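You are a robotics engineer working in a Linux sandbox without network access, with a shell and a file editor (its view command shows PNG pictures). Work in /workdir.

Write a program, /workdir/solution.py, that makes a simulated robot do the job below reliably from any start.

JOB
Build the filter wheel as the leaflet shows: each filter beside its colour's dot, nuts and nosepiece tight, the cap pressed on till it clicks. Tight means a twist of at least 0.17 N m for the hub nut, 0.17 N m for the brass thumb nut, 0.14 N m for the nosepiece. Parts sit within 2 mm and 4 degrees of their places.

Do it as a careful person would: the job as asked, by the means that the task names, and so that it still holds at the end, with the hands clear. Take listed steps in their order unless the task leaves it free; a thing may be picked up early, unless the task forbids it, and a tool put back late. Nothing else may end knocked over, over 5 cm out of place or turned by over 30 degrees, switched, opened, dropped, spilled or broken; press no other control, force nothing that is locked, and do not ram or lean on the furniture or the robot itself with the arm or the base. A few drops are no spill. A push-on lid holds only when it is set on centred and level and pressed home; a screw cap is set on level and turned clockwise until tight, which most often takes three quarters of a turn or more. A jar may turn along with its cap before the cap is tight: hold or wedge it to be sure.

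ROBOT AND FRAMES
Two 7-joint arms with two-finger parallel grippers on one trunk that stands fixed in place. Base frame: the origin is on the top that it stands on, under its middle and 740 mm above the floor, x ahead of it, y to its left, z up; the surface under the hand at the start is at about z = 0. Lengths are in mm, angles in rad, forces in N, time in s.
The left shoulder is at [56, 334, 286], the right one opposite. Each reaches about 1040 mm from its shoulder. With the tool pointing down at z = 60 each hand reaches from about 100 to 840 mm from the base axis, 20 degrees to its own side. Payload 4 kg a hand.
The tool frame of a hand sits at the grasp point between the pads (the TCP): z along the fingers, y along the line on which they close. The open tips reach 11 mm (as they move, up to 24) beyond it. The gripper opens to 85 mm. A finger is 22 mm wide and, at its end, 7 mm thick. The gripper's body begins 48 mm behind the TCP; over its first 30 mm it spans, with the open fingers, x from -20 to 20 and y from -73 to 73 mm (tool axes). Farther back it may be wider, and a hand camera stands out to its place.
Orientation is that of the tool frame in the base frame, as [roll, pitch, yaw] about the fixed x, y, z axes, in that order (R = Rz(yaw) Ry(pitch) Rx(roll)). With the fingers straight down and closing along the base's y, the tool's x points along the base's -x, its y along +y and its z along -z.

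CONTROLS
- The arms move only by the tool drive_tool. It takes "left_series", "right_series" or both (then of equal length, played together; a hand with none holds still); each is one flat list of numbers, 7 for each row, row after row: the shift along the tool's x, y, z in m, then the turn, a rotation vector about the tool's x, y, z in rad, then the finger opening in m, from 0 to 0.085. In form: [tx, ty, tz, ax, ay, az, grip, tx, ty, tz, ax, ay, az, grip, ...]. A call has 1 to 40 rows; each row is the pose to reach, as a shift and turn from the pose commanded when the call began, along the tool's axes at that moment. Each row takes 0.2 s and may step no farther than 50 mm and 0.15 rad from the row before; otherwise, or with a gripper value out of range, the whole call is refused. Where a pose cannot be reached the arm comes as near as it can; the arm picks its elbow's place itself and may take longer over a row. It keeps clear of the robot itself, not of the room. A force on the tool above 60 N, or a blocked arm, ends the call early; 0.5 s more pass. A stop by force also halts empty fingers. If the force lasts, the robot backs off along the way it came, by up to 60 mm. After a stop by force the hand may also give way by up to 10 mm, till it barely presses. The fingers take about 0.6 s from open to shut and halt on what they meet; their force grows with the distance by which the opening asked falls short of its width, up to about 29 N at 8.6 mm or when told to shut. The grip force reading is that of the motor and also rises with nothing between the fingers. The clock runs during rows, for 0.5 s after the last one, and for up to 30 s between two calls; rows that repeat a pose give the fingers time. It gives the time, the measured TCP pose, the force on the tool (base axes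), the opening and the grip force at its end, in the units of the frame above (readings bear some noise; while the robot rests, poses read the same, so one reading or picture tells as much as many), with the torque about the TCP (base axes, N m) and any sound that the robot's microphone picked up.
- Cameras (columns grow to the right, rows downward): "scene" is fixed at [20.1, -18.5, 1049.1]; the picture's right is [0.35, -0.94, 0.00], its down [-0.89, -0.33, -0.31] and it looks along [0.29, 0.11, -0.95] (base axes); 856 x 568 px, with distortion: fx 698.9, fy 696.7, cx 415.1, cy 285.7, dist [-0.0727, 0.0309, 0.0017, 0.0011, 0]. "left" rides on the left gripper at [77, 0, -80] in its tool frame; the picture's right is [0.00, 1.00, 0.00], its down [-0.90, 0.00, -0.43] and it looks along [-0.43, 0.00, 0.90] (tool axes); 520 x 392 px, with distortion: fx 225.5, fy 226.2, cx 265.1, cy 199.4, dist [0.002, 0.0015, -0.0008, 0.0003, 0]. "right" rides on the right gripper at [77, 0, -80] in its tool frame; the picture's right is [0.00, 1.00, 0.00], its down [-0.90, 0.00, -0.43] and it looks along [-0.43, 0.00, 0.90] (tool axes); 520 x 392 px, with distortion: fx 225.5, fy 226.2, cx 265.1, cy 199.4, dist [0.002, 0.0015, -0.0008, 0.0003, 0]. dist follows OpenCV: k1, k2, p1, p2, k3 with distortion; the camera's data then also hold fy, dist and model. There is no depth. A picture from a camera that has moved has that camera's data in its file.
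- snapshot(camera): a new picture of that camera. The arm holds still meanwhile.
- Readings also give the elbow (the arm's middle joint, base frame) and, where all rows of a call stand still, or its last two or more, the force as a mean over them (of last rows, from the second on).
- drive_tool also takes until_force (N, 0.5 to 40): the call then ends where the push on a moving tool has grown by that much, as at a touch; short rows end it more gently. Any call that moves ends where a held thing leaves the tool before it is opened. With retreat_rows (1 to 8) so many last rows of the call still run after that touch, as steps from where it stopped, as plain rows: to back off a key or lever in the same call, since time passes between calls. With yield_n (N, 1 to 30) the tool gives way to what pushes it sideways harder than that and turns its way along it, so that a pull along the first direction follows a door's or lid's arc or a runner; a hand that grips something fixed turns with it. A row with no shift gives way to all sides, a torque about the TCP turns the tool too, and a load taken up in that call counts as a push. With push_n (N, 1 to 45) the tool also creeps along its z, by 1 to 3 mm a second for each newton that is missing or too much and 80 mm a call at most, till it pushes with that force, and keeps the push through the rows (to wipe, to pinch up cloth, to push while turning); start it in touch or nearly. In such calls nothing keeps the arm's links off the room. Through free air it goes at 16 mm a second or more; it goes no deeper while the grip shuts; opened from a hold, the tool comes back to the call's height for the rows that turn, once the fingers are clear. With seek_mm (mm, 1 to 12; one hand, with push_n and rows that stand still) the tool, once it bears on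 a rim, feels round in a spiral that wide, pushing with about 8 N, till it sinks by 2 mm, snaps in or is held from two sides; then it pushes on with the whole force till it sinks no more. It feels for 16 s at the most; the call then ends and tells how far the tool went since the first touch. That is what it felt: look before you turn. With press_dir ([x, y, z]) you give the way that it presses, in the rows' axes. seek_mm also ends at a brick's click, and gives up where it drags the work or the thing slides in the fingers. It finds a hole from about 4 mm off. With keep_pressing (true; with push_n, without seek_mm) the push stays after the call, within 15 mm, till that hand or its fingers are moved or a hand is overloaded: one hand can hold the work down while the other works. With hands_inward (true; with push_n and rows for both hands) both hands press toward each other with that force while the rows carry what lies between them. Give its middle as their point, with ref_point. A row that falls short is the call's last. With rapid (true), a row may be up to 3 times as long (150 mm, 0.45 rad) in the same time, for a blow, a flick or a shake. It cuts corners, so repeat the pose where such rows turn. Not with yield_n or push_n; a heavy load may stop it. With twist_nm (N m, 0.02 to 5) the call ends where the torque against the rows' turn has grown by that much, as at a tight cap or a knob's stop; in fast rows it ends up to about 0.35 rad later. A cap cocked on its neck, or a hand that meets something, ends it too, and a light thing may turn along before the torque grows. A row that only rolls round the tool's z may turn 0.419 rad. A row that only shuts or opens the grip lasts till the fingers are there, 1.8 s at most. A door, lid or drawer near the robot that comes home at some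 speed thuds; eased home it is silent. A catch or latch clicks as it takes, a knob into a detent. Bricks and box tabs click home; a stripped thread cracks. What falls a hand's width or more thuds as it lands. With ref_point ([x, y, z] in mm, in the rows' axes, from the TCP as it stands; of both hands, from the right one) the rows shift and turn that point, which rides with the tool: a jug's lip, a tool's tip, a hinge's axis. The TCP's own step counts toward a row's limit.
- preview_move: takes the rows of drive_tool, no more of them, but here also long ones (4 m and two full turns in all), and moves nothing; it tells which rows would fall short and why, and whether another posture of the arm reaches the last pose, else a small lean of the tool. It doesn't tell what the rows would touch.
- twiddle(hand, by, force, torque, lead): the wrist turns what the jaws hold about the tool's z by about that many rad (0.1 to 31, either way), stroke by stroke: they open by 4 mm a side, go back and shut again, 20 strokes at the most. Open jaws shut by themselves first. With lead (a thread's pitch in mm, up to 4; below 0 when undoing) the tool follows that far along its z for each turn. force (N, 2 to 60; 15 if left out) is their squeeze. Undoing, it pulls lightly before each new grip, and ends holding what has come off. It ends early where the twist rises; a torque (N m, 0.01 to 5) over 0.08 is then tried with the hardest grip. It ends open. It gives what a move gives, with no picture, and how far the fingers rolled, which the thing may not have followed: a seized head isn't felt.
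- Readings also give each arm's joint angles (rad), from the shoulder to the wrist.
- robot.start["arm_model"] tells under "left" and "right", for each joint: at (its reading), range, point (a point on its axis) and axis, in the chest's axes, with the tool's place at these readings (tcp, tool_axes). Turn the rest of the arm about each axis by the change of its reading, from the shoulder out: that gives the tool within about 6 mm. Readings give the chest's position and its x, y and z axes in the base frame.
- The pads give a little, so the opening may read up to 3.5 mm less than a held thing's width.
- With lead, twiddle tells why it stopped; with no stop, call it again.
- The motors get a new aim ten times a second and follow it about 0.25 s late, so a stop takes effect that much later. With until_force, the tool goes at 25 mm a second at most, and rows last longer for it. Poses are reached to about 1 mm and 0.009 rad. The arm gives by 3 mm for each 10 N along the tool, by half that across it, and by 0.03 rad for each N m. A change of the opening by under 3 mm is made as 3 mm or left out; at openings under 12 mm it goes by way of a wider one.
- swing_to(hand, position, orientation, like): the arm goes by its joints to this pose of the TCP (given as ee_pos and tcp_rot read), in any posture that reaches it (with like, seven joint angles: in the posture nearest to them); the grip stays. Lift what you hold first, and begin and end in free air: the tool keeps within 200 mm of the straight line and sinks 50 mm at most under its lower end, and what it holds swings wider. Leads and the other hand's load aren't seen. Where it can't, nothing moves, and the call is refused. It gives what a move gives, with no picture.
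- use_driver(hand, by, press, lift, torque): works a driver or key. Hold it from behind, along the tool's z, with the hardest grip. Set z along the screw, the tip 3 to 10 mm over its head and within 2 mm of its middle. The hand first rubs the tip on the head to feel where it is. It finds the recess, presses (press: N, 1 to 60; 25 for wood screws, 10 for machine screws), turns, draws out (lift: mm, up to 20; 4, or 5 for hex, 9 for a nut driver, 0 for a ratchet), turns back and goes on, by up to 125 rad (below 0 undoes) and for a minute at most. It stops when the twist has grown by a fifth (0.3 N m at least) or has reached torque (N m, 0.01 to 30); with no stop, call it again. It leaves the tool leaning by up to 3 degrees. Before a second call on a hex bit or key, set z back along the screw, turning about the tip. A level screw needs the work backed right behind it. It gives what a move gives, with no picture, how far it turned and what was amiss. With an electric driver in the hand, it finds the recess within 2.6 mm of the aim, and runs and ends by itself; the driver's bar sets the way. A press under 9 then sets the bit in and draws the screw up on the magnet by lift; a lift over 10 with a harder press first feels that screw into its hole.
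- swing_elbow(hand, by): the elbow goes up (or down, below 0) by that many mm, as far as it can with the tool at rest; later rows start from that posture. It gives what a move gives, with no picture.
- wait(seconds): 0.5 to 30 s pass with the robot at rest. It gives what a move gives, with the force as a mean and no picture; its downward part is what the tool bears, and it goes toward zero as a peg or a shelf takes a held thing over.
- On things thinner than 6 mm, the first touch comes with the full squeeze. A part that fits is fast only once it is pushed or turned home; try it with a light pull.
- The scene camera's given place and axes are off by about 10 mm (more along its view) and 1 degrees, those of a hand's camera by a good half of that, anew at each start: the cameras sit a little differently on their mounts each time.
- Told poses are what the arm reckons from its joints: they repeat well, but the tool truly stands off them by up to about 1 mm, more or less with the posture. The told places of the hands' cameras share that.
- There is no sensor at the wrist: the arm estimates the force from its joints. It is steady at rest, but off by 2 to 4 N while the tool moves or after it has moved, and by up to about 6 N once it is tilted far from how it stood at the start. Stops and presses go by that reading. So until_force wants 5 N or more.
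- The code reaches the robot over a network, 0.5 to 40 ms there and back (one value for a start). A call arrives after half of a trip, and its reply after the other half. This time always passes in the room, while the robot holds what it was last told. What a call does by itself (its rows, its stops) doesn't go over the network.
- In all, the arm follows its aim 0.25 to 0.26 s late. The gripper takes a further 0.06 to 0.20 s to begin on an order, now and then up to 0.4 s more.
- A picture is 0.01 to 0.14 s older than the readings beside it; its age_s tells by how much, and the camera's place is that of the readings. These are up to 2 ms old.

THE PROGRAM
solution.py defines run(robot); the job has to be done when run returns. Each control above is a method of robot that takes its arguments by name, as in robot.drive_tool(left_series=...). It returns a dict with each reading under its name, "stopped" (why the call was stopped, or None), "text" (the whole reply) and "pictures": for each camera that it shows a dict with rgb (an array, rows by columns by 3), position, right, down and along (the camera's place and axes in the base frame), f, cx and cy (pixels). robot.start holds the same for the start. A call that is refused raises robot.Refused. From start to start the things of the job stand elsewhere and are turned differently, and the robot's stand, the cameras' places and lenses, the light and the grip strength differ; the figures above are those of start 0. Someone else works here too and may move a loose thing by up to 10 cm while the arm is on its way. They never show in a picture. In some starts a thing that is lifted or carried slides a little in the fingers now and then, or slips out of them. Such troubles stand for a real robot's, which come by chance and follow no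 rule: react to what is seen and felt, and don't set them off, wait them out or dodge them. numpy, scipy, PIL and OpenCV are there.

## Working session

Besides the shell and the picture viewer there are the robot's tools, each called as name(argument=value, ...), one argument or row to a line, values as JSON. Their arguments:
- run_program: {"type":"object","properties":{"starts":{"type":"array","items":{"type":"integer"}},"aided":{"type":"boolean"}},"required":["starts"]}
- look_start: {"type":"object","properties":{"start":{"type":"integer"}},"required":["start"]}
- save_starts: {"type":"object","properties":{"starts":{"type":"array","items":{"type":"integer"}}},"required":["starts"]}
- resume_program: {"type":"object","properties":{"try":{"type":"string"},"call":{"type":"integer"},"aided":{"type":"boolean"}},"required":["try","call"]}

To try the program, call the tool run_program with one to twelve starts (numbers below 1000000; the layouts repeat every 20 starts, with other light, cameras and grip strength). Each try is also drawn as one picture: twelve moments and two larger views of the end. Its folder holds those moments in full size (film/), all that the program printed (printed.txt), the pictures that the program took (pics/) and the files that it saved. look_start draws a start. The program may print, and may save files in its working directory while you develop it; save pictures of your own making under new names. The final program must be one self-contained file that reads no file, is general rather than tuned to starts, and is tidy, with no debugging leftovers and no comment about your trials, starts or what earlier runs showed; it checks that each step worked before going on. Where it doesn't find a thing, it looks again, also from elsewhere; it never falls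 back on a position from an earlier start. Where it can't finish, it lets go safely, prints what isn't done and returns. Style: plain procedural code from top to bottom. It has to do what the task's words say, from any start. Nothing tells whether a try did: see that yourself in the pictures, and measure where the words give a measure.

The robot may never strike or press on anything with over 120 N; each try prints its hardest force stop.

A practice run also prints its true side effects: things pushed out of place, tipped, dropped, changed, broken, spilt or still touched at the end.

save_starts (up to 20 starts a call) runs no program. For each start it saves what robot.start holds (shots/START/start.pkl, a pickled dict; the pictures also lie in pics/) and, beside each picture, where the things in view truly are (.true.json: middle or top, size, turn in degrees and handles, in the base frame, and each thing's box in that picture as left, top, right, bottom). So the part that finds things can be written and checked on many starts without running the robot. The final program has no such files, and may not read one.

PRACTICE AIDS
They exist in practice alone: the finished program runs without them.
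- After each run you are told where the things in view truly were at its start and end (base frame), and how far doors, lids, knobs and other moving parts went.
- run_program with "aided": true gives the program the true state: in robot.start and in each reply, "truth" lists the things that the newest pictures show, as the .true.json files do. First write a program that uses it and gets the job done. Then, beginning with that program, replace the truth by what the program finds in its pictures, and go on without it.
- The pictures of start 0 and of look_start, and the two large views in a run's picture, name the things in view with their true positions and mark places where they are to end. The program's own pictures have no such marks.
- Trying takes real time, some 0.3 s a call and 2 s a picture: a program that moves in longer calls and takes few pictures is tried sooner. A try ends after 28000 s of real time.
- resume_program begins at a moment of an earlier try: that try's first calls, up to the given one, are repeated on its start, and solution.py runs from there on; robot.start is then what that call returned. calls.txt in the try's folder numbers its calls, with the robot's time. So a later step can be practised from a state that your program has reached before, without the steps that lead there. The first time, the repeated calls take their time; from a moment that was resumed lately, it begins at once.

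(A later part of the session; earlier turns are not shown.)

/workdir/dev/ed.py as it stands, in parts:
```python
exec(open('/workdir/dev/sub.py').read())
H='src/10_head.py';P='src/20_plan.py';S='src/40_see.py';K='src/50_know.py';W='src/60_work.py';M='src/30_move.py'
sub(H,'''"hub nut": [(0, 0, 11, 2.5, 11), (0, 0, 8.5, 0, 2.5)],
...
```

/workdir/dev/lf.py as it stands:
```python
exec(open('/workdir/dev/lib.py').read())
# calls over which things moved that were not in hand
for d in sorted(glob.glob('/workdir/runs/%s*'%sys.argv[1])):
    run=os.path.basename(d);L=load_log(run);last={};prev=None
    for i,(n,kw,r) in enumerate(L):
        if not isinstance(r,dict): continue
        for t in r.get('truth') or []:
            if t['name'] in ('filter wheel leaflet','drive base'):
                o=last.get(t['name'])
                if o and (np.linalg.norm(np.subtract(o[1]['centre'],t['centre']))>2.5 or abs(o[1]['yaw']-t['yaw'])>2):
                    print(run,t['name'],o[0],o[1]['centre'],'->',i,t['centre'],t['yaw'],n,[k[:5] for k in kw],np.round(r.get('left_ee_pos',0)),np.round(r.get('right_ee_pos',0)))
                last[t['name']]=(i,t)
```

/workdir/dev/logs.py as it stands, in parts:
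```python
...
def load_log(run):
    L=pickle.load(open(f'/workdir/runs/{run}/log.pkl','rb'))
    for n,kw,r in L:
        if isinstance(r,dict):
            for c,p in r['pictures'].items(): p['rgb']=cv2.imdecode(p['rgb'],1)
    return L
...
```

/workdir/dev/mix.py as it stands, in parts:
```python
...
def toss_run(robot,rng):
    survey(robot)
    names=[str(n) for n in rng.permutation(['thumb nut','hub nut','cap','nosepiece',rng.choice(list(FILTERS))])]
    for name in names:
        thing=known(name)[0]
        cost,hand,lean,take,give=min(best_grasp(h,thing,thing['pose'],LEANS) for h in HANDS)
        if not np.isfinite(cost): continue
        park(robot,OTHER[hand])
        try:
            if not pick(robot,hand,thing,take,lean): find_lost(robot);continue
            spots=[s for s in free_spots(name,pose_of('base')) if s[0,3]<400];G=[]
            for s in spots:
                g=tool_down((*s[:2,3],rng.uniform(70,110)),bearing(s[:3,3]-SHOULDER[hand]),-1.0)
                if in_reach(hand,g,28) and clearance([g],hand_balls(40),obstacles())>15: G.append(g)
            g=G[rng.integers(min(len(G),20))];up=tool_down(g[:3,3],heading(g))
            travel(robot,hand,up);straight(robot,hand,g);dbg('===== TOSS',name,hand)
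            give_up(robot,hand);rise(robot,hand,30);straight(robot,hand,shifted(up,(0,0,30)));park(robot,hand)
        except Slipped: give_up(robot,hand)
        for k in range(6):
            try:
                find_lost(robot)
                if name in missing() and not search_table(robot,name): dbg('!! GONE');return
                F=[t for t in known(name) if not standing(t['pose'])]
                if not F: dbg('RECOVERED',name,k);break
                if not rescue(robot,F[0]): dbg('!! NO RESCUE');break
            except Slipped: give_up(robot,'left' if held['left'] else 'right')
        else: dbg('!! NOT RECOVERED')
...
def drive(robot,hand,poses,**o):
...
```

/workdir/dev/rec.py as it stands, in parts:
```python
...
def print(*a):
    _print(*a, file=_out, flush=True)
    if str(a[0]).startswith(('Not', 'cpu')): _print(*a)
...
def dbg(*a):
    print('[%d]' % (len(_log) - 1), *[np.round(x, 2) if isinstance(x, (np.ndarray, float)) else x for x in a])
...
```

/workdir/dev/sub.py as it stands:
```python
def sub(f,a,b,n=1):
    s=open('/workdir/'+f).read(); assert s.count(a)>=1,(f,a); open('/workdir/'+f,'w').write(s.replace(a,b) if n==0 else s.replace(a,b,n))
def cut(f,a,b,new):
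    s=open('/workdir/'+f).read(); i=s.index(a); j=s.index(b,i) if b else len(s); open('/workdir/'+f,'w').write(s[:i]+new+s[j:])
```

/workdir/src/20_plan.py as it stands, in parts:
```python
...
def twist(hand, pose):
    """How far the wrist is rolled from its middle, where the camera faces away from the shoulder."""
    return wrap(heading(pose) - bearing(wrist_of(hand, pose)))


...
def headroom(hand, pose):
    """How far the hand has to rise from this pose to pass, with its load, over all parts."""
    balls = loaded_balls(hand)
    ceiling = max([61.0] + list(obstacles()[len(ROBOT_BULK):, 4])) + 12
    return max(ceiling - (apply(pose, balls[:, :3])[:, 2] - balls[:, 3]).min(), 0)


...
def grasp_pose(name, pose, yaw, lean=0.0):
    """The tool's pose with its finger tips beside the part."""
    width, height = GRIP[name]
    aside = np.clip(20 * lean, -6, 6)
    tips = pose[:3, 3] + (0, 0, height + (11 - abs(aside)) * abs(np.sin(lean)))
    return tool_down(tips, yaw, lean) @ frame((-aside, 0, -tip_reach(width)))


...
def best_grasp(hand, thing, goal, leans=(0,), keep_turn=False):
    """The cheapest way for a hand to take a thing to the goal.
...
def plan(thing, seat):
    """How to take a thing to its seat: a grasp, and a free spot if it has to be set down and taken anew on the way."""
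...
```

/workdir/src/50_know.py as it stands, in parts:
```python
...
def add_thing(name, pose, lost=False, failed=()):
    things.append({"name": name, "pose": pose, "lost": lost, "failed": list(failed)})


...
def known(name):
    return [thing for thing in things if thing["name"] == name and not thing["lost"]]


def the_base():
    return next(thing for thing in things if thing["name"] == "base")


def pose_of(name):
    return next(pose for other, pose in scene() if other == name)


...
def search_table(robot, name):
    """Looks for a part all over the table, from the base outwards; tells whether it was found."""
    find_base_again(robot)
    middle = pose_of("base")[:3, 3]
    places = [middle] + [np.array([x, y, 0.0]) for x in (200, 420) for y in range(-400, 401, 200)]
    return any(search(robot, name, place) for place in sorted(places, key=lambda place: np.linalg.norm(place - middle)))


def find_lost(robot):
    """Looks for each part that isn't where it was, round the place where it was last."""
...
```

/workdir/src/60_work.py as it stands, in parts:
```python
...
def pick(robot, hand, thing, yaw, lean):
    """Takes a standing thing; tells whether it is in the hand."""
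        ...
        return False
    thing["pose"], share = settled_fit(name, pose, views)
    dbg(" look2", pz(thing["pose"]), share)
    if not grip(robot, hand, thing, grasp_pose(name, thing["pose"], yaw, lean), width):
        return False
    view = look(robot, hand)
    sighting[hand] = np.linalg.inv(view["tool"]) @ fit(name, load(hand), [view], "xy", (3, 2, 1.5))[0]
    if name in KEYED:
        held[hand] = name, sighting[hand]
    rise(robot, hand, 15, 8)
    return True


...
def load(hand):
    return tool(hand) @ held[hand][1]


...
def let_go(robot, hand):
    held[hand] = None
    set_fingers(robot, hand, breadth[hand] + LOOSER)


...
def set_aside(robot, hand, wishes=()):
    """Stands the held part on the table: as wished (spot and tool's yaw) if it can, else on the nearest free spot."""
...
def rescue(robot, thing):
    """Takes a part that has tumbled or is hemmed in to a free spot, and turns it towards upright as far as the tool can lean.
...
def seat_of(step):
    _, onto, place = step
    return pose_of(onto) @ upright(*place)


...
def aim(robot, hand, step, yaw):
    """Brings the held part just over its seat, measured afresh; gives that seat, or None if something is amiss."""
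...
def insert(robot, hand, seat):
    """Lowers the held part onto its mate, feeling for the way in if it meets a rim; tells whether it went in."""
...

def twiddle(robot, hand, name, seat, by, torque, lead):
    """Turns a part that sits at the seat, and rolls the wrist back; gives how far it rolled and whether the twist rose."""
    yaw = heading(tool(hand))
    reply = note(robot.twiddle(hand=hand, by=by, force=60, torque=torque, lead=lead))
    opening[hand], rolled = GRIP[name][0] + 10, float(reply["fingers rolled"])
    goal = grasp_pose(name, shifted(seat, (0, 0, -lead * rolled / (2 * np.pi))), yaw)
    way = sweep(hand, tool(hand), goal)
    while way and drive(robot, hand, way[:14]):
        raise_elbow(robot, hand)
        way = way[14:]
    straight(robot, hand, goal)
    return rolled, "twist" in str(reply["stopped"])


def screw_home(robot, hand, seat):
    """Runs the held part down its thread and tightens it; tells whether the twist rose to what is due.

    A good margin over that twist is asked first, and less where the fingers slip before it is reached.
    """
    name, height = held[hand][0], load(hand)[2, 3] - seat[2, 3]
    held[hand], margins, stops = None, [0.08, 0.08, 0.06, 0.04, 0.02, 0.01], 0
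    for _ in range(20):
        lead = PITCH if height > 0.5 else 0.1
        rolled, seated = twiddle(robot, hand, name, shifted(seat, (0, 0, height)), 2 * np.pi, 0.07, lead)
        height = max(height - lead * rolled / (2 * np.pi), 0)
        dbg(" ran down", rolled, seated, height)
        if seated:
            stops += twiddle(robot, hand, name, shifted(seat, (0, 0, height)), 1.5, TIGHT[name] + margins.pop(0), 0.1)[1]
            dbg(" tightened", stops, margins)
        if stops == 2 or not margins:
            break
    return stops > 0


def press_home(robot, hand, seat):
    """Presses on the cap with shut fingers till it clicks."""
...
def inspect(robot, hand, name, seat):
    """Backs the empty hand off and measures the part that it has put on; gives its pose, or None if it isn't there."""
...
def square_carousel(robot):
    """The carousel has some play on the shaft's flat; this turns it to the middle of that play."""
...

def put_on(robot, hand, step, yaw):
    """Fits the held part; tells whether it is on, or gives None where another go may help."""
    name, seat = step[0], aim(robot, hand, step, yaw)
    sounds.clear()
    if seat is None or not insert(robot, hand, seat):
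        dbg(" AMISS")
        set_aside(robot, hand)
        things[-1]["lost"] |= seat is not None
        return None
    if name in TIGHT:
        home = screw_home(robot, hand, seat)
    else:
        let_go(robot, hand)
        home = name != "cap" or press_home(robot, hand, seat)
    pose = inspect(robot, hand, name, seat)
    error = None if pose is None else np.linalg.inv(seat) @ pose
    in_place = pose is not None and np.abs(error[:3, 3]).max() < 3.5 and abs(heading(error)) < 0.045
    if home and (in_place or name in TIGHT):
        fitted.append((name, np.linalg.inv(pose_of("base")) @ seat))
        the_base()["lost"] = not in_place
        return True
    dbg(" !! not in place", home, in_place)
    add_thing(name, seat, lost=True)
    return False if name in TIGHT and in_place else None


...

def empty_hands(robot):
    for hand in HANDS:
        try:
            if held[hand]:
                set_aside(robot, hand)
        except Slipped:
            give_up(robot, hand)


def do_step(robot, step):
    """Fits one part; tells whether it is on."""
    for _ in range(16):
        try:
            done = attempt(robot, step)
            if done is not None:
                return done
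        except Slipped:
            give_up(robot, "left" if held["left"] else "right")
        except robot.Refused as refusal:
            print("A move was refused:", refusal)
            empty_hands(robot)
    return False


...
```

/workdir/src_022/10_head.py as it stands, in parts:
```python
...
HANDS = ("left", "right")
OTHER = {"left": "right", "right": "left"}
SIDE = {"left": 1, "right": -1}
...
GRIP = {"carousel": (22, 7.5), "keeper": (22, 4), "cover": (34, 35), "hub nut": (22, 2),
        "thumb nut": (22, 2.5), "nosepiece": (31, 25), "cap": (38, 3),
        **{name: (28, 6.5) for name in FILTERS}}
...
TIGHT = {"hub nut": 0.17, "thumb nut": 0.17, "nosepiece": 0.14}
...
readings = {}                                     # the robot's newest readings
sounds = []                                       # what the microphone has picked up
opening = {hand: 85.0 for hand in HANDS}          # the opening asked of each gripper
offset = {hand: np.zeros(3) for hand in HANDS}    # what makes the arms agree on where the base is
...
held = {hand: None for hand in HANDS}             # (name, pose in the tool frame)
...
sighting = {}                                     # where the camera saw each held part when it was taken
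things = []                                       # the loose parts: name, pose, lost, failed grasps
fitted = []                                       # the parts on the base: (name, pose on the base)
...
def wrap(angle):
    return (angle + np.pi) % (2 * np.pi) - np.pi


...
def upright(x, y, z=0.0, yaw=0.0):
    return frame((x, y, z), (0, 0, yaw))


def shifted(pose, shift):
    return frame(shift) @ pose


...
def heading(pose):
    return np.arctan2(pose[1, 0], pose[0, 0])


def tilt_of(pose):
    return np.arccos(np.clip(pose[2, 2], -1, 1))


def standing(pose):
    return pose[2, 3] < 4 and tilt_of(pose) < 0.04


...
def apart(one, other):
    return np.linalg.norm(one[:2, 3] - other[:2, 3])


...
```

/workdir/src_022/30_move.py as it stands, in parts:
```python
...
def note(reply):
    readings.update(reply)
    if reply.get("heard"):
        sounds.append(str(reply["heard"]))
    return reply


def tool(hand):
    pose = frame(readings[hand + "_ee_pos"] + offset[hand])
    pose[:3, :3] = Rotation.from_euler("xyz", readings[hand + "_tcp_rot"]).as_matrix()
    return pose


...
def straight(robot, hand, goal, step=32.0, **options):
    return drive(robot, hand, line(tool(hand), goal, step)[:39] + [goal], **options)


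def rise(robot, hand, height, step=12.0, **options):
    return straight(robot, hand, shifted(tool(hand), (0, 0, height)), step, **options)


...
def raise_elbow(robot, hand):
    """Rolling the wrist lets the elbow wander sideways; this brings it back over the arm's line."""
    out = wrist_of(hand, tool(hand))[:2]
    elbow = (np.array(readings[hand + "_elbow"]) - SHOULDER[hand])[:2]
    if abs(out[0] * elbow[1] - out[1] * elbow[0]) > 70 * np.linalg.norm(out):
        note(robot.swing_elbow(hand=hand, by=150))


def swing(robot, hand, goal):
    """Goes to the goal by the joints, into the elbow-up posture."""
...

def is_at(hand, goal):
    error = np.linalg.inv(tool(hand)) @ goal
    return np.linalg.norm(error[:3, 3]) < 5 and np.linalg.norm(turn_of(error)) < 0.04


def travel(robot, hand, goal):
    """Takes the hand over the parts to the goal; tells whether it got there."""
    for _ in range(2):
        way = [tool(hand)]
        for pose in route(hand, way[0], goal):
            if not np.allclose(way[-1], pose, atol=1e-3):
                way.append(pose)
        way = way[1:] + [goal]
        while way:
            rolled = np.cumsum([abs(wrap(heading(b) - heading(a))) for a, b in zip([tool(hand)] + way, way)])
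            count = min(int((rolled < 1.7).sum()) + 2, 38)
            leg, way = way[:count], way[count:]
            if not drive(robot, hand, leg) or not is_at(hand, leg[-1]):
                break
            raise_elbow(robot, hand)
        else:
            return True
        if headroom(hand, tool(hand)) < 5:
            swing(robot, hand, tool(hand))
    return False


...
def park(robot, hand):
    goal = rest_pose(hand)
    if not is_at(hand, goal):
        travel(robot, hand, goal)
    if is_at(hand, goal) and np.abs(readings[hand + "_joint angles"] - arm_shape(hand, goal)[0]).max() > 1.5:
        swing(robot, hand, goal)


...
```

```bash
cd /workdir && sed -n '/^def screw_home/,/^def press_home/p' src_018/60_work.py; sed -n '/^def screw_home/,/^def press_home/p' src_021/60_work.py; cat dev/tw.py
```

```text
def screw_home(robot, hand, seat):
    """Turns the held part down its thread till the twist has twice in a row risen to what is asked.

    A good margin over the twist that is due is asked first, and less where the fingers slip before that.
    """
    name = held[hand][0]
    grasp, height = held[hand][1], load(hand)[2, 3] - seat[2, 3]
    held[hand], stops, margin = None, 0, 0.09
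    for _ in range(16):
        reply = note(robot.twiddle(hand=hand, by=2 * np.pi, force=60, torque=TIGHT[name] + margin,
                                   lead=PITCH if height > 0.5 else 0.1))
        opening[hand] = GRIP[name][0] + 10
        rolled, stopped = float(reply["fingers rolled"]), "twist" in str(reply["stopped"])
        stops = stops * (rolled < 1.5) + 1 if stopped else 0
        if height == 0 and not stopped:
            margin -= 0.02
        height = max(height - PITCH * rolled / (2 * np.pi), 0)
        dbg(" twiddled", pz(np.linalg.inv(seat) @ tool(hand) @ grasp), height, stops, margin)
        if stops == 2 or margin < 0:
            break
        straight(robot, hand, grasp_pose(name, shifted(seat, (0, 0, height)), heading(tool(hand))))
    return stops == 2


def press_home(robot, hand, seat):
def screw_home(robot, hand, seat):
    """Turns the held part down its thread till the twist has twice in a row risen to what is asked.

    A good margin over the twist that is due is asked first, and less where the fingers slip before that.
    """
    name = held[hand][0]
    grasp, height = held[hand][1], load(hand)[2, 3] - seat[2, 3]
    held[hand], stops, margin = None, 0, 0.09
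    for _ in range(16):
        reply = note(robot.twiddle(hand=hand, by=2 * np.pi, force=60, torque=TIGHT[name] + margin,
                                   lead=PITCH if height > 0.5 else 0.1))
        opening[hand] = GRIP[name][0] + 10
        rolled, stopped = float(reply["fingers rolled"]), "twist" in str(reply["stopped"])
        stops = stops * (rolled < 1.5) + 1 if stopped else 0
        if height == 0 and not stopped:
            margin -= 0.02
        height = max(height - PITCH * rolled / (2 * np.pi), 0)
        dbg(" twiddled", pz(np.linalg.inv(seat) @ tool(hand) @ grasp), height, stops, margin)
        if stops == 2 or margin < 0:
            break
        straight(robot, hand, grasp_pose(name, shifted(seat, (0, 0, height)), heading(tool(hand))))
    return stops == 2


def press_home(robot, hand, seat):
import glob,re,sys,os
for d in sorted(glob.glob('/workdir/runs/%s*'%sys.argv[1])):
    out=[];g=''
    for l in open(d+'/debug.txt'):
        m=re.match(r'\[\d+\]  shut (hub nut|thumb nut|nosepiece) ([\d.]+) ([\d.]+)',l)
        if m: g=m.group(3);nm=m.group(1)[0];new=True
        m=re.search(r'twiddle t=\S+ fingers rolled: ([\d.]+) \| strokes: (\d+)(.*)',l)
        if m:
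            if new: out.append('\n   '+nm+':');new=False
            out.append('.' if m.group(1)=='6.283' and m.group(2)=='3' else ' %.1f/%s%s'%(float(m.group(1)),m.group(2),'T' if 'rose' in m.group(3) else '?' if m.group(3) else ''))
    print(os.path.basename(d)[4:],'grip',g,''.join(out).replace('\n  ',' |'))
```

```bash
cd /workdir && python3 dev/tw.py 024; cat > /tmp/a.py <<'E'
exec(open('/workdir/dev/lib.py').read())
for run,lo,hi in (('024_start96',236,244),('024_start103',0,0)):
    L=load_log(run)
    idx=range(lo,hi) if hi else [i for i,l in enumerate(L) if l[0]=='twiddle'][:3]
    if not hi: idx=range(idx[0]-1,idx[-1]+3)
    for i in idx:
        n,kw,r=L[i]
        if isinstance(r,dict) and n!='snapshot':
            note(r);h=kw.get('hand') or [k for k in kw if 'series' in k][0][:-7]
            print(i,n,h,np.array(r[h+'_joint angles']),tool(h)[:3,3],round(twist(h,tool(h)),2),r[h+'_opening'],r[h+'_elbow'])
print({k:[j['range'] for j in v['joints']] if isinstance(v,dict) and 'joints' in v else v for k,v in L[0][2]['arm_model'].items()})
E
python3 /tmp/a.py | cut -c1-600
```

```text
start100 grip 23.3  | h:..... 5.7/4T 1.5/2 0.0/2T 0.0/2T 0.0/2T 0.0/2T | t:.
start101 grip 43.9  | h:..... 5.3/4T 1.3/2T 0.0/2T 0.0/2T | t:..... 5.7/4T 0.2/2T 0.0/2T 0.0/2T | t:.
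start102 grip 27.0  | h:..... 5.9/4T 1.5/2 0.2/2T 0.3/2T 0.0/2T 0.3/2T | t:.
start103 grip 40.0  | h:..... 5.7/4T 0.7/2T 0.2/2T 0.3/2T | t:...... 0.0/2T 1.0/2T 0.0/2T 0.0/2T | t: 6.3/4 6.3/4 6.3/4 6.3/4 6.3/4 3.6/4T 1.5/2 0.0/2T 0.4/2T 0.0/2T 0.0/2T | n:.. 5.8/4T 0.2/2T 0.0/2T 0.0/2T
start96 grip 34.9  | h:.
start97 grip 19.7  | h:.
start98 grip 28.3  | h:..... 5.8/4T 0.8/2T 0.0/2T 0.1/2T | t:...... 0.2/2T 0.5/2T 0.0/2T 0.2/2T | t: 6.3/4 6.3/4 6.3/4 6.3/4 6.3/4 5.3/4T 1.0/2T 0.0/2T 0.0/2T | n:.
start99 grip 23.0  | h:.
236 drive_tool left [ 1.13  0.48  0.12  2.07 -0.09  0.59  0.12] [245.    8.4  89.1] -0.02 22.0 [148.0, 155.9, 659.0]
237 drive_tool left [ 1.13  0.49  0.11  2.08 -0.09  0.57  0.12] [244.8   8.4  82.5] -0.02 22.0 [151.1, 151.1, 655.9]
238 twiddle left [ 0.41  0.73 -0.96  2.05  0.85  0.82  2.33] [244.1   8.6  81.2] 3.13 32.8 [317.9, 227.9, 601.9]
239 drive_tool left [ 0.38  1.69 -2.05  2.06  1.45  2.05  3.06] [243.9   9.6  82. ] 1.84 32.8 [454.1, 188.0, 240.9]
240 swing_elbow left [ 0.38  1.69 -2.05  2.06  1.45  2.05  3.06] [243.7   9.6  82.2] 1.85 32.8 [454.1, 188.0, 240.9]
242 drive_tool left [ 0.39  1.65 -2.06  2.05  1.42  2.05  3.06] [242.4  10.1  96.7] 1.84 32.8 [455.1, 186.0, 257.0]
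243 swing_to left [ 1.06  0.46  0.01  2.07  0.    0.61 -1.82] [242.1  10.   96.8] 1.84 32.8 [156.1, 170.1, 663.1]
255 drive_tool right [ 0.87  0.64 -0.02  1.75  0.02  0.75  0.14] [357.4  30.5  83.4] 0.15 21.1 [227.1, -140.9, 623.2]
256 twiddle right [ 1.32  0.73  0.7   1.77 -0.59  0.87 -2.46] [357.5  30.4  82.2] -3.0 32.3 [136.0, -58.0, 598.0]
257 drive_tool right [ 1.04  0.65  0.25  1.75 -0.22  0.76 -1.15] [357.9  30.2  82.2] -1.36 32.3 [195.0, -112.0, 619.9]
258 drive_tool right [ 0.76  0.66 -0.17  1.74  0.15  0.76  0.02] [357.2  30.4  82. ] 0.14 32.3 [249.0, -156.0, 618.9]
259 drive_tool right [ 0.76  0.66 -0.17  1.74  0.15  0.76  0.02] [357.1  30.6  82.1] 0.14 32.3 [249.0, -156.0, 618.9]
260 twiddle right [ 1.3   0.72  0.67  1.76 -0.57  0.86 -2.48] [357.5  30.3  81. ] -3.0 32.3 [140.9, -60.0, 599.1]
261 drive_tool right [ 1.03  0.65  0.22  1.75 -0.19  0.76 -1.19] [357.9  30.7  81.4] -1.37 32.3 [197.2, -112.9, 619.2]
262 drive_tool right [ 0.75  0.66 -0.2   1.74  0.18  0.76 -0.01] [357.3  30.3  81.4] 0.14 32.3 [252.8, -159.1, 619.4]
263 drive_tool right [ 0.75  0.66 -0.2   1.75  0.18  0.75 -0.01] [357.   30.6  81.2] 0.14 32.3 [251.0, -159.0, 619.9]
264 twiddle right [ 1.3   0.72  0.65  1.77 -0.56  0.84 -2.5 ] [357.   30.   80.3] -3.01 32.3 [141.1, -63.1, 601.0]
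265 drive_tool right [ 1.01  0.65  0.2   1.76 -0.18  0.75 -1.2 ] [357.4  30.3  80.2] -1.37 32.3 [201.2, -115.9, 620.1]
266 drive_tool right [ 0.74  0.66 -0.21  1.74  0.2   0.76 -0.02] [357.3  30.9  81. ] 0.14 32.3 [255.0, -160.0, 618.1]
{'left': {'at': [-0.04625, 0.32934, -0.63722, 1.62316, 0.20316, 1.25646, 2.51293], 'range': [[-3.05433, 3.05433], [-2.19911, 2.19911], [-3.05433, 3.05433], [0.03491, 2.53073], [-3.05433, 3.05433], [-2.04204, 2.04204], [-3.05433, 3.05433]], 'point': [[60.0, 330.0, -128.3], [59.8, 335.4, 0.0], [127.4, 344.9, 199.1], [192.1, 342.8, 399.4], [349.1, 220.9, 336.2], [430.4, 161.5, 303.5], [430.3, 161.3, 136.0]], 'axis': [[0.0, 0.0, -1.0], [-0.0463, 0.9989, 0.0], [0.3231, 0.015, 0.9462], [0.5252, 0.8289, -0.1925], [0.7693, -0.5592, -0.3091], [0.5878, 0.809, -0.0006], [-0.0002, -0.0006, -1.0]], 'slides
```

```bash
cd /workdir && for s in 97 98 99 100 101 102; do echo == $s; python3 dev/lf.py 024_start$s | head -2; grep -m3 -B4 -E "REFUSED|out of reach|!!" runs/024_start$s/debug.txt | cut -c1-220 | head -14; done
```

```text
== 97
024_start97 drive base 344 [378.0, -53.0, 31.0] -> 345 [378.0, -56.0, 31.0] -59.0 drive_tool ['right'] [289. 490. 338.] [378. -54.  96.]
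024_start97 drive base 394 [377.0, -55.0, 31.0] -> 395 [374.0, -55.0, 31.0] -60.0 drive_tool ['right'] [289. 490. 338.] [376. -55.  97.]
[306]    lined up 1 [  0.36   0.03  12.79  -0.     0.24 134.67]
   #307 drive_tool t=519.6 stopped in row 8 (right hand): force
[307]  down 0 [  0.14   0.62   6.19  -0.08   0.16 134.67] [-0.5, -2.9, -0.4]
   #308 twiddle t=542.8 fingers rolled: 6.283 | strokes: 3
   #309 drive_tool t=545.9 right hand out of reach, approached as far as the arm can: row 10 (row 10: joint 6, 7 at its end (1 is at the shoulder); short by 1.0 mm and 0.105 rad)
   REFUSED drive_tool row 1 steps farther than a row can; nothing moved
A move was refused: row 1 steps farther than a row can; nothing moved
   #312 drive_tool t=547.6 right hand out of reach, approached as far as the arm can: row 2 (row 2: joint 6, 7 at its end (1 is at the shoulder); short by 5.0 mm and 0.105 rad)
== 98
024_start98 drive base 498 [336.0, -9.0, 31.0] -> 499 [339.0, 23.0, 31.0] -179.0 swing_to ['hand', 'posit', 'like', 'orien'] [343.  34. 103.] [ 340. -410.  340.]
024_start98 drive base 499 [339.0, 23.0, 31.0] -> 500 [347.0, 37.0, 31.0] 174.0 drive_tool ['left_'] [289. 490. 341.] [ 340. -410.  340.]
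[492]    lined up 3 [-0.07 -0.43  7.02  0.26 -0.29 90.8 ]
   #493 drive_tool t=1420.7 stopped in row 7 (left hand): force
[493]  down 0 [-0.13 -0.03  2.32  0.23 -0.18 90.81] [-0.5, -0.6, 1.5]
   #494 twiddle t=1447.9 fingers rolled: 6.283 | strokes: 3
   #495 drive_tool t=1450.1 left hand out of reach, approached as far as the arm can: row 5 (row 5: joint 6, 7 at its end (1 is at the shoulder); short by 1.0 mm and 0.052 rad)
   REFUSED drive_tool row 1 steps farther than a row can; nothing moved
A move was refused: row 1 steps farther than a row can; nothing moved
   #498 drive_tool t=1451.9 left hand out of reach, approached as far as the arm can: row 2 (row 2: joint 6, 7 at its end (1 is at the shoulder); short by 27.0 mm and 0.035 rad)
== 99
024_start99 drive base 383 [307.0, 57.0, 31.0] -> 384 [313.0, 59.0, 31.0] 23.0 swing_to ['hand', 'posit', 'like', 'orien'] [303.  58.  98.] [ 340. -409.  340.]
024_start99 drive base 413 [313.0, 59.0, 31.0] -> 414 [312.0, 60.0, 46.0] 23.0 drive_tool ['left_'] [312.  60.  95.] [ 340. -409.  340.]
[377]    lined up 1 [ 0.17 -0.03 13.22  0.03 -0.12 -0.13]
   #378 drive_tool t=714.0 stopped in row 6 (left hand): force
[378]  down 0 [-0.16 -0.68  6.32  0.    0.   -0.13] [-0.7, -0.7, 0.2]
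   #379 twiddle t=737.2 fingers rolled: 6.283 | strokes: 3
   #380 drive_tool t=740.7 left hand out of reach, approached as far as the arm can: row 12 (row 12: joint 6, 7 at its end (1 is at the shoulder); short by 2.0 mm and 0.14 rad)
   REFUSED drive_tool row 1 steps farther than a row can; nothing moved
A move was refused: row 1 steps farther than a row can; nothing moved
   #383 drive_tool t=742.5 left hand out of reach, approached as far as the arm can: row 2 (row 2: joint 6, 7 at its end (1 is at the shoulder); short by 5.0 mm and 0.105 rad)
== 100
024_start100 drive base 553 [413.0, 75.0, 31.0] -> 554 [411.0, 76.0, 35.0] 8.0 drive_tool ['left_'] [482.  85.  85.] [ 338. -408.  343.]
024_start100 drive base 554 [411.0, 76.0, 35.0] -> 555 [380.0, 143.0, 36.0] 57.0 drive_tool ['left_'] [419. 201.  80.] [ 338. -409.  343.]
[106]  placed carousel [-0.13 -0.57 -0.15  0.    0.    0.12] 0.95
[106] state kept
[106] ===== red filter right 6.45 lean 0.0 twist -0.96 spot None
[109]  look1 [105.55 217.87   0.     0.     0.     0.  ] 0.92
   #110 drive_tool t=226.7 right hand out of reach, approached as far as the arm can: row 5 (row 5: the arm would meet the robot's body; short by 12.0 mm and 0.0 rad)
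[110] ===== red filter right 9.93 lean 0.0 twist 1.92 spot None
[114]  look1 [105.3  217.97   0.     0.     0.     0.  ] 0.92
[116]    z red filter [105.4  217.92  -0.64] 0.0
[116]  look2 [105.32 217.9   -0.32   0.     0.     0.  ] 0.86
   #117 drive_tool t=239.5 right hand out of reach, approached as far as the arm can: row 4 (row 4: the arm would meet the robot's body; short by 6.0 mm and 0.0 rad)
--
[498]    lined up 2 [-0.09 -0.23 13.68  0.1   0.06 15.11]
   #499 drive_tool t=1073.5 stopped in row 10 (left hand): force
[499]  down 0 [-0.14 -0.42  6.08  0.06 -0.1  15.11] [-0.3, -0.6, -1.7]
== 101
024_start101 drive base 393 [402.0, -40.0, 31.0] -> 394 [422.0, -30.0, 31.0] -85.0 swing_to ['hand', 'posit', 'like', 'orien'] [387.  40. 107.] [ 341. -410.  339.]
024_start101 drive base 425 [422.0, -30.0, 31.0] -> 426 [422.0, -28.0, 37.0] -85.0 drive_tool ['left_'] [415.  41.  90.] [ 341. -409.  339.]
[387]    lined up 3 [ -0.54  -0.01  14.6   -0.33   0.12 120.4 ]
   #388 drive_tool t=987.1 stopped in row 10 (left hand): force
[388]  down 0 [  0.16   0.03   5.7   -0.14   0.21 120.4 ] [0.0, 0.4, 1.6]
   #389 twiddle t=1010.2 fingers rolled: 6.283 | strokes: 3
   #390 drive_tool t=1012.4 left hand out of reach, approached as far as the arm can: row 5 (row 5: joint 7 at its end (1 is at the shoulder); short by 0.0 mm and 0.07 rad)
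   REFUSED drive_tool row 1 steps farther than a row can; nothing moved
A move was refused: row 1 steps farther than a row can; nothing moved
   #393 drive_tool t=1014.3 left hand out of reach, approached as far as the arm can: row 2 (row 2: joint 6, 7 at its end (1 is at the shoulder); short by 19.0 mm and 0.035 rad)
== 102
024_start102 drive base 312 [411.0, 36.0, 31.0] -> 313 [465.0, 21.0, 31.0] 0.0 swing_to ['hand', 'posit', 'like', 'orien'] [483.  41. 103.] [ 340. -410.  340.]
024_start102 filter wheel leaflet 312 [609.0, 0.0, 133.0] -> 313 [644.0, -1.0, 133.0] -90.0 swing_to ['hand', 'posit', 'like', 'orien'] [483.  41. 103.] [ 340. -410.  340.]
[306]    lined up 1 [ 0.12  0.21 13.92 -0.04 -0.2  -0.2 ]
   #307 drive_tool t=698.5 stopped in row 10 (left hand): force
[307]  down 0 [ 0.28 -0.6   5.72 -0.04 -0.2  -0.2 ] [0.0, -3.3, 0.1]
   #308 twiddle t=721.7 fingers rolled: 6.283 | strokes: 3
   #309 drive_tool t=724.1 left hand out of reach, approached as far as the arm can: row 7 (row 7: joint 7 at its end (1 is at the shoulder); short by 0.0 mm and 0.087 rad)
   REFUSED drive_tool row 1 steps farther than a row can; nothing moved
A move was refused: row 1 steps farther than a row can; nothing moved
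[311] ===== thumb nut right 11.85 lean 0.21 twist 0.73 spot [370. 180.]
   #312 drive_tool t=726.5 left hand out of reach, approached as far as the arm can: row 2 (row 2: joint 7 at its end (1 is at the shoulder); short by 28.0 mm and 0.052 rad)
```

```bash
cd /workdir && grep -h -B3 "at 118 N" runs/024_start99/debug.txt | grep -v "stops so far: [0-9]*, the hardest at [0-9]* N$" | head -8 | cut -c1-240; cat > /tmp/a.py <<'E'
exec(open('/workdir/dev/lib.py').read())
for d in sorted(glob.glob('/workdir/runs/024*'))[:8]:
    run=os.path.basename(d);L=load_log(run);out=[]
    for i,(n,kw,r) in enumerate(L):
        if not isinstance(r,dict) or n=='snapshot': continue
        if n=='twiddle':
            h=kw['hand'];a=tool(h);ja=np.array(readings[h+'_joint angles']);note(r);b=tool(h);jb=np.array(r[h+'_joint angles'])
            out.append('%s by%.1f r%.1f: tw%.1f dh%.2f dj7 %.2f'%(h[0],kw['by'],float(r['fingers rolled']),twist(h,a),wrap(heading(b)-heading(a)),-SIDE[h]*(jb[6]-ja[6])))
        else: note(r)
    seen=[];[seen.append(o) for o in out if not seen or o[:24]!=seen[-1][:24]]
    print(run,*seen[:14],sep='\n   ')
E
python3 /tmp/a.py | head -75
```

```text
[970]  shut hub nut 21.2 22.7
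   #972 drive_tool t=2219.8 stops so far: 7, the hardest at 117 N | stopped in row 8 (left hand): the force on the tool passed its limit at 62 N (the readings are from after the stop); the commanded pose is now the measured one
   #973 drive_tool t=2221.4 stops so far: 8, the hardest at 118 N | stopped in row 6 (left hand): the force on the tool passed its limit at 118 N (the readings are from after the stop); the commanded pose is now the measured one
[973]  SLIPPED hub nut [278.81  85.65  43.64  -4.19  -3.03   1.25]
[983]   candidate hub nut [270.85 124.41  12.9 ] 95.25 0.4 13.65
[991]   examined hub nut [270.85 124.41  12.9 ] 95.25 0
[991]   candidate hub nut [286.73   9.51  35.41] 87.69 0.32 -5.14
[1000]   examined hub nut [286.73   9.51  35.41] 87.69 0
024_start100
   r by6.3 r6.3: tw0.0 dh-3.14 dj7 -2.89
   r by6.3 r6.3: tw0.0 dh3.14 dj7 -2.69
   r by6.3 r6.3: tw0.1 dh-3.14 dj7 -2.59
   r by6.3 r5.7: tw0.0 dh-1.82 dj7 -1.48
   r by1.5 r1.5: tw0.0 dh-1.50 dj7 -1.22
   r by6.3 r0.0: tw0.0 dh-0.04 dj7 -0.04
   r by1.5 r0.0: tw0.1 dh-0.13 dj7 -0.11
   r by6.3 r0.0: tw0.0 dh-0.06 dj7 -0.05
   r by1.5 r0.0: tw0.0 dh-0.11 dj7 -0.10
   l by6.3 r6.3: tw-0.1 dh3.14 dj7 -2.57
024_start101
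   r by6.3 r6.3: tw0.1 dh-3.14 dj7 -2.44
   r by6.3 r6.3: tw0.1 dh3.14 dj7 -2.47
   r by6.3 r6.3: tw0.0 dh3.14 dj7 -2.46
   r by6.3 r5.3: tw0.0 dh-1.40 dj7 -1.09
   r by1.5 r1.3: tw0.0 dh-0.69 dj7 -0.53
   r by6.3 r0.0: tw0.0 dh-0.03 dj7 -0.03
   r by1.5 r0.0: tw0.0 dh-0.05 dj7 -0.03
   r by6.3 r6.3: tw1.3 dh-3.14 dj7 -2.49
   r by6.3 r6.3: tw1.3 dh3.14 dj7 -2.49
   r by6.3 r6.3: tw1.3 dh-3.14 dj7 -2.41
   r by6.3 r6.3: tw1.3 dh3.14 dj7 -2.46
   r by6.3 r5.7: tw1.3 dh-2.07 dj7 -1.59
   r by1.5 r0.2: tw1.3 dh-0.47 dj7 -0.36
   r by6.3 r0.0: tw1.3 dh-0.01 dj7 -0.01
024_start102
   r by6.3 r6.3: tw0.0 dh-3.14 dj7 -2.62
   r by6.3 r6.3: tw0.0 dh3.14 dj7 -2.55
   r by6.3 r6.3: tw0.0 dh-3.14 dj7 -2.54
   r by6.3 r6.3: tw0.0 dh3.14 dj7 -2.54
   r by6.3 r5.9: tw0.0 dh-2.19 dj7 -1.76
   r by1.5 r1.5: tw0.0 dh-1.50 dj7 -1.19
   r by6.3 r0.2: tw0.0 dh-0.28 dj7 -0.22
   r by1.5 r0.3: tw0.0 dh-0.34 dj7 -0.26
   r by6.3 r0.0: tw0.0 dh-0.03 dj7 -0.03
   r by1.5 r0.3: tw0.0 dh-0.33 dj7 -0.26
   l by6.3 r6.3: tw-0.1 dh3.13 dj7 -2.66
024_start103
   r by6.3 r6.3: tw0.1 dh-3.14 dj7 -2.60
   r by6.3 r6.3: tw0.1 dh3.13 dj7 -2.49
   r by6.3 r5.7: tw0.1 dh-1.95 dj7 -1.52
   r by1.5 r0.7: tw0.1 dh-0.18 dj7 -0.15
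   r by6.3 r0.2: tw0.1 dh-0.34 dj7 -0.27
   r by1.5 r0.3: tw0.1 dh-0.40 dj7 -0.31
   r by6.3 r6.3: tw0.8 dh3.13 dj7 -2.39
   r by6.3 r0.0: tw0.8 dh-0.24 dj7 -0.18
   r by1.5 r1.0: tw0.8 dh-0.47 dj7 -0.36
   r by6.3 r0.0: tw0.8 dh-0.01 dj7 -0.01
   r by1.5 r0.0: tw0.8 dh-0.07 dj7 -0.05
   l by6.3 r6.3: tw-0.9 dh0.00 dj7 0.08
   l by6.3 r3.6: tw-0.9 dh-1.07 dj7 -0.73
   l by1.5 r1.5: tw-0.9 dh-1.50 dj7 -1.08
024_start96
   l by6.3 r6.3: tw-0.0 dh3.14 dj7 -2.21
024_start97
   r by6.3 r6.3: tw-0.1 dh3.14 dj7 -2.63
024_start98
   r by6.3 r6.3: tw0.0 dh3.14 dj7 -2.63
   r by6.3 r5.8: tw0.0 dh-1.71 dj7 -1.27
   r by1.5 r0.8: tw0.0 dh-0.20 dj7 -0.16
   r by6.3 r0.0: tw0.0 dh-0.22 dj7 -0.17
   r by1.5 r0.1: tw0.0 dh-0.29 dj7 -0.21
   l by6.3 r6.3: tw0.9 dh3.13 dj7 -2.17
   l by6.3 r6.3: tw0.9 dh-3.14 dj7 -2.35
   l by6.3 r6.3: tw0.9 dh3.13 dj7 -2.38
   l by6.3 r6.3: tw0.9 dh-3.14 dj7 -2.25
   l by6.3 r0.2: tw0.9 dh-0.24 dj7 -0.17
   l by1.5 r0.5: tw0.9 dh-0.18 dj7 -0.13
   l by6.3 r0.0: tw0.9 dh-0.04 dj7 -0.02
   l by1.5 r0.2: tw0.9 dh-0.43 dj7 -0.32
   r by6.3 r6.3: tw-0.9 dh0.00 dj7 -0.09
024_start99
   l by6.3 r6.3: tw-0.1 dh3.14 dj7 -2.41
```

```bash
cd /workdir && grep -hE "placed (hub nut|thumb nut|nosepiece|cap)" runs/019*/debug.txt runs/024*/debug.txt | sed 's/.*placed //; s/[][]//g' | awk '{n=NF; nm=$1; z=$(n-4); d=sqrt($(n-6)^2+$(n-5)^2); s=$n; printf "%s z%.1f d%.1f s%.2f\n", nm,z,d,s}' | sort | awk '{a[$1]=a[$1]" "$2"/"$3"/"$4} END{for(k in a) print k":"a[k]}'; for r in 019 023; do grep -c swing_to runs/$r*/calls.txt | sed 's/.*://' | tr '\n' ' '; echo; done; grep -h "out of reach" runs/019*/debug.txt runs/023*/debug.txt | sed 's/.*(row [0-9]*: //; s/; short.*//' | sort | uniq -c
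```

```text
cap: z-0.3/d0.0/s0.86 z-0.4/d0.4/s0.85 z-0.5/d0.0/s0.89 z-0.6/d0.5/s0.91 z-0.7/d0.2/s0.82 z-0.7/d0.2/s0.88 z-0.7/d0.5/s0.83 z-0.8/d0.4/s0.85 z-1.1/d0.4/s0.81 z-1.9/d0.3/s0.82
nosepiece: z-0.1/d0.5/s0.86 z-0.3/d0.1/s0.87 z-0.6/d0.1/s0.94 z-0.6/d0.5/s0.87 z-0.7/d0.3/s0.90 z-0.8/d0.5/s0.80 z-0.9/d0.5/s0.93 z-1.8/d0.1/s0.94 z0.2/d0.1/s0.90 z0.4/d0.4/s0.92
thumb: z-0.3/d0.5/s0.95 z-0.3/d0.9/s0.90 z-0.4/d0.6/s0.87 z-0.6/d0.3/s0.87 z-0.6/d1.4/s0.78 z-0.7/d1.3/s0.79 z-0.9/d0.5/s0.92 z-0.9/d1.2/s0.88 z-1.0/d0.3/s0.86 z-1.0/d1.0/s0.87 z-1.0/d1.1/s0.93 z-1.0/d1.5/s0.95 z-1.0/d1.6/s0.79 z-1.3/d0.5/s0.95 z-1.4/d1.8/s0.85 z-1.5/d0.8/s0.91 z-1.5/d0.9/s0.91 z-1.5/d1.4/s0.77 z-1.6/d0.9/s0.92 z-1.7/d1.0/s0.91 z-1.7/d1.7/s0.90 z-1.8/d1.7/s0.92 z-1.9/d1.4/s0.84 z-2.0/d1.0/s0.82 z-2.1/d0.9/s0.92 z0.6/d2.1/s0.11 z0.8/d0.9/s0.83
hub: z-0.0/d0.3/s0.89 z-0.1/d0.2/s0.81 z-0.1/d0.2/s0.89 z-0.1/d0.2/s0.94 z-0.1/d0.3/s0.92 z-0.2/d0.4/s0.90 z-0.2/d0.4/s0.91 z-0.2/d0.5/s0.95 z-0.3/d0.2/s0.93 z-0.5/d0.2/s0.96 z-0.5/d0.4/s0.91 z-0.7/d0.2/s0.91 z-0.7/d0.4/s0.89 z0.1/d0.1/s0.93 z0.1/d0.6/s0.95 z0.2/d0.5/s0.95 z0.7/d0.9/s0.96
2 3 2 2 2 2 2 2 2 2 2 3 
2 2 2 2 3 2 
      1 joint 6, 7 at its end (1 is at the shoulder)
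      5 the arm would meet the robot's body
```

```bash
cd /workdir && cat > /tmp/e.py <<'E'
exec(open('/workdir/dev/sub.py').read())
cut('src/60_work.py','def twiddle(','def screw_home','''def twiddle(robot, hand, name, seat, by, torque, lead):
    """Turns a part that sits at the seat, and rolls the wrist back; gives how far it turned and whether the twist rose."""
    yaw, joint = heading(tool(hand)), readings[hand + "_joint angles"][6]
    reply = note(robot.twiddle(hand=hand, by=by, force=60, torque=torque, lead=lead))
    opening[hand], turned = GRIP[name][0] + 10, float(reply["fingers rolled"])
    by_joint = SIDE[hand] * (joint - readings[hand + "_joint angles"][6])
    roll = by_joint + wrap(heading(tool(hand)) - yaw - by_joint)
    seat = shifted(seat, (0, 0, -lead * turned / (2 * np.pi)))
    way = [grasp_pose(name, seat, yaw + angle) for angle in np.linspace(roll, 0, int(abs(roll) / 0.12) + 2)[1:]]
    drive(robot, hand, way[:39] + way[:39][-1:])
    raise_elbow(robot, hand)
    return turned, "twist" in str(reply["stopped"])


''')
sub('src/60_work.py','''        rolled, seated = twiddle(''','''        turned, seated = twiddle(''')
sub('src/60_work.py','''height - lead * rolled /''','''height - lead * turned /''')
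sub('src/60_work.py','''dbg(" ran down", rolled,''','''dbg(" ran down", turned,''')
sub('src/60_work.py','''        held[hand] = name, sighting[hand]
    rise(robot, hand, 15, 8)
''','''        held[hand] = name, sighting[hand]
''')
cut('src/60_work.py','def put_on(','def empty_hands','''def fasten(robot, hand, name, seat):
    """Brings home the held part, which is on its mate; tells whether it is on, or gives None where another go may help."""
    if name in TIGHT:
        home = screw_home(robot, hand, seat)
    else:
        let_go(robot, hand)
        home = name != "cap" or press_home(robot, hand, seat)
    pose = inspect(robot, hand, name, seat)
    error = None if pose is None else np.linalg.inv(seat) @ pose
    in_place = pose is not None and np.abs(error[:3, 3]).max() < 3.5 and abs(heading(error)) < 0.045
    turned_along = name in TIGHT and (pose is None or error[2, 3] < 3.5)
    if home and (in_place or turned_along):
        fitted.append((name, np.linalg.inv(pose_of("base")) @ seat))
        the_base()["lost"] = not in_place
        return True
    dbg(" !! not in place", home, in_place)
    add_thing(name, seat, lost=True)
    the_base()["lost"] = True
    return False if name in TIGHT and in_place else None


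def put_on(robot, hand, step, yaw):
    """Fits the held part; tells whether it is on, or gives None where another go may help."""
    seat = aim(robot, hand, step, yaw)
    sounds.clear()
    if seat is not None and insert(robot, hand, seat):
        return fasten(robot, hand, step[0], seat)
    dbg(" AMISS")
    set_aside(robot, hand)
    things[-1]["lost"] |= seat is not None
    return None


def on_thread(thing, seat):
    """Whether a threaded part sits on its mate, where it may have taken the thread and must not be pulled at."""
    pose = thing["pose"]
    return thing["name"] in TIGHT and apart(pose, seat) < 4 and abs(pose[2, 3] - seat[2, 3] - 2) < 6 and tilt_of(pose) < 0.3


def screw_in_place(robot, thing, seat):
    """Takes hold of a threaded part where it sits on its mate, and screws it home."""
    thing["pose"] = upright(*thing["pose"][:3, 3])
    cost, hand, lean, take, _ = min(best_grasp(hand, thing, seat) for hand in HANDS)
    dbg("===== in place", thing["name"], hand, cost)
    if not np.isfinite(cost):
        return False
    park(robot, OTHER[hand])
    return fasten(robot, hand, thing["name"], seat) if pick(robot, hand, thing, take, lean) else None


def attempt(robot, step):
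    """One go at a step; tells whether the part is on, or gives None where another go may help."""
    name = step[0]
    find_lost(robot)
    if not known(name) and not search_table(robot, name):
        return False
    for thing in known(name):
        if on_thread(thing, seat_of(step)):
            return screw_in_place(robot, thing, seat_of(step))
        if not standing(thing["pose"]):
            return None if rescue(robot, thing) else False
    if name == "keeper":
        square_carousel(robot)
    choices = [(*plan(thing, seat_of(step)), thing) for thing in known(name)]
    (cost, hand, lean, take, give), spot, thing = min(choices, key=lambda choice: choice[0][0])
    dbg("=====", name, hand, cost, "lean", lean, "twist", twist(hand, grasp_pose(name, thing["pose"], take, lean)), "spot", None if spot is None else spot[:2, 3])
    if not np.isfinite(cost):
        return None if rescue(robot, thing) else False
    park(robot, OTHER[hand])
    if not pick(robot, hand, thing, take, lean):
        return None
    rise(robot, hand, 15, 8)
    return put_on(robot, hand, step, give) if spot is None else set_aside(robot, hand, [(spot, give)])


''')
sub('src/30_move.py','''        if headroom(hand, tool(hand)) < 5:
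            swing(robot, hand, tool(hand))
    return False
''','''        change_posture(robot, hand)
    return False
''')
sub('src/30_move.py','''def is_at(hand, goal):''','''def change_posture(robot, hand):
    """Swings the arm into the elbow-up posture, so high that the tool may sink on the way."""
    clear = shifted(tool(hand), (0, 0, headroom(hand, shifted(tool(hand), (0, 0, -50)))))
    if straight(robot, hand, clear, 20) and is_at(hand, clear):
        swing(robot, hand, clear)


def is_at(hand, goal):''')
sub('src/30_move.py','''        sounds.append(str(reply["heard"]))
''','''        sounds.append(str(reply["heard"]))
    if "passed its limit" in str(reply.get("stopped")):
        overloads.append(reply["stopped"])
''')
sub('src/10_head.py','''opening = {hand: 85.0''','''overloads = []                                    # the calls that the robot ended for too great a force
opening = {hand: 85.0''')
sub('src/60_work.py','''    """Fits one part; tells whether it is on."""
    for _ in range(16):
''','''    """Fits one part; tells whether it is on. Where the hands keep running into things, it is safer to stop."""
    for _ in range(16):
        if len(overloads) > 2:
            break
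''')
sub('dev/mix.py',"find_lost(robot);continue\n","find_lost(robot);continue\n            rise(robot,hand,15,8)\n")
E
python3 /tmp/e.py; grep -n "def best_grasp" -A3 src/20_plan.py | head -3; ./mk.sh src/[1-6]*.py dev/rec.py; grep -h "passed its limit" runs/024_start96/debug.txt | head -1 | cut -c1-250; python3 - <<'E'
import pickle
L=pickle.load(open('/workdir/runs/024_start96/log.pkl','rb'));print(L[274][2]['stopped'])
E
```

```text
238:def best_grasp(hand, thing, goal, leans=(0,), keep_turn=False):
239-    """The cheapest way for a hand to take a thing to the goal.
240-
ok 1792 lines
   #274 drive_tool t=520.5 stops so far: 1, the hardest at 68 N | stopped in row 13 (left hand): the force on the tool passed its limit at 68 N (the readings are from after the stop); the commanded pose is now the measured one
stopped in row 13 (left hand): the force on the tool passed its limit at 68 N (the readings are from after the stop); the commanded pose is now the measured one
```

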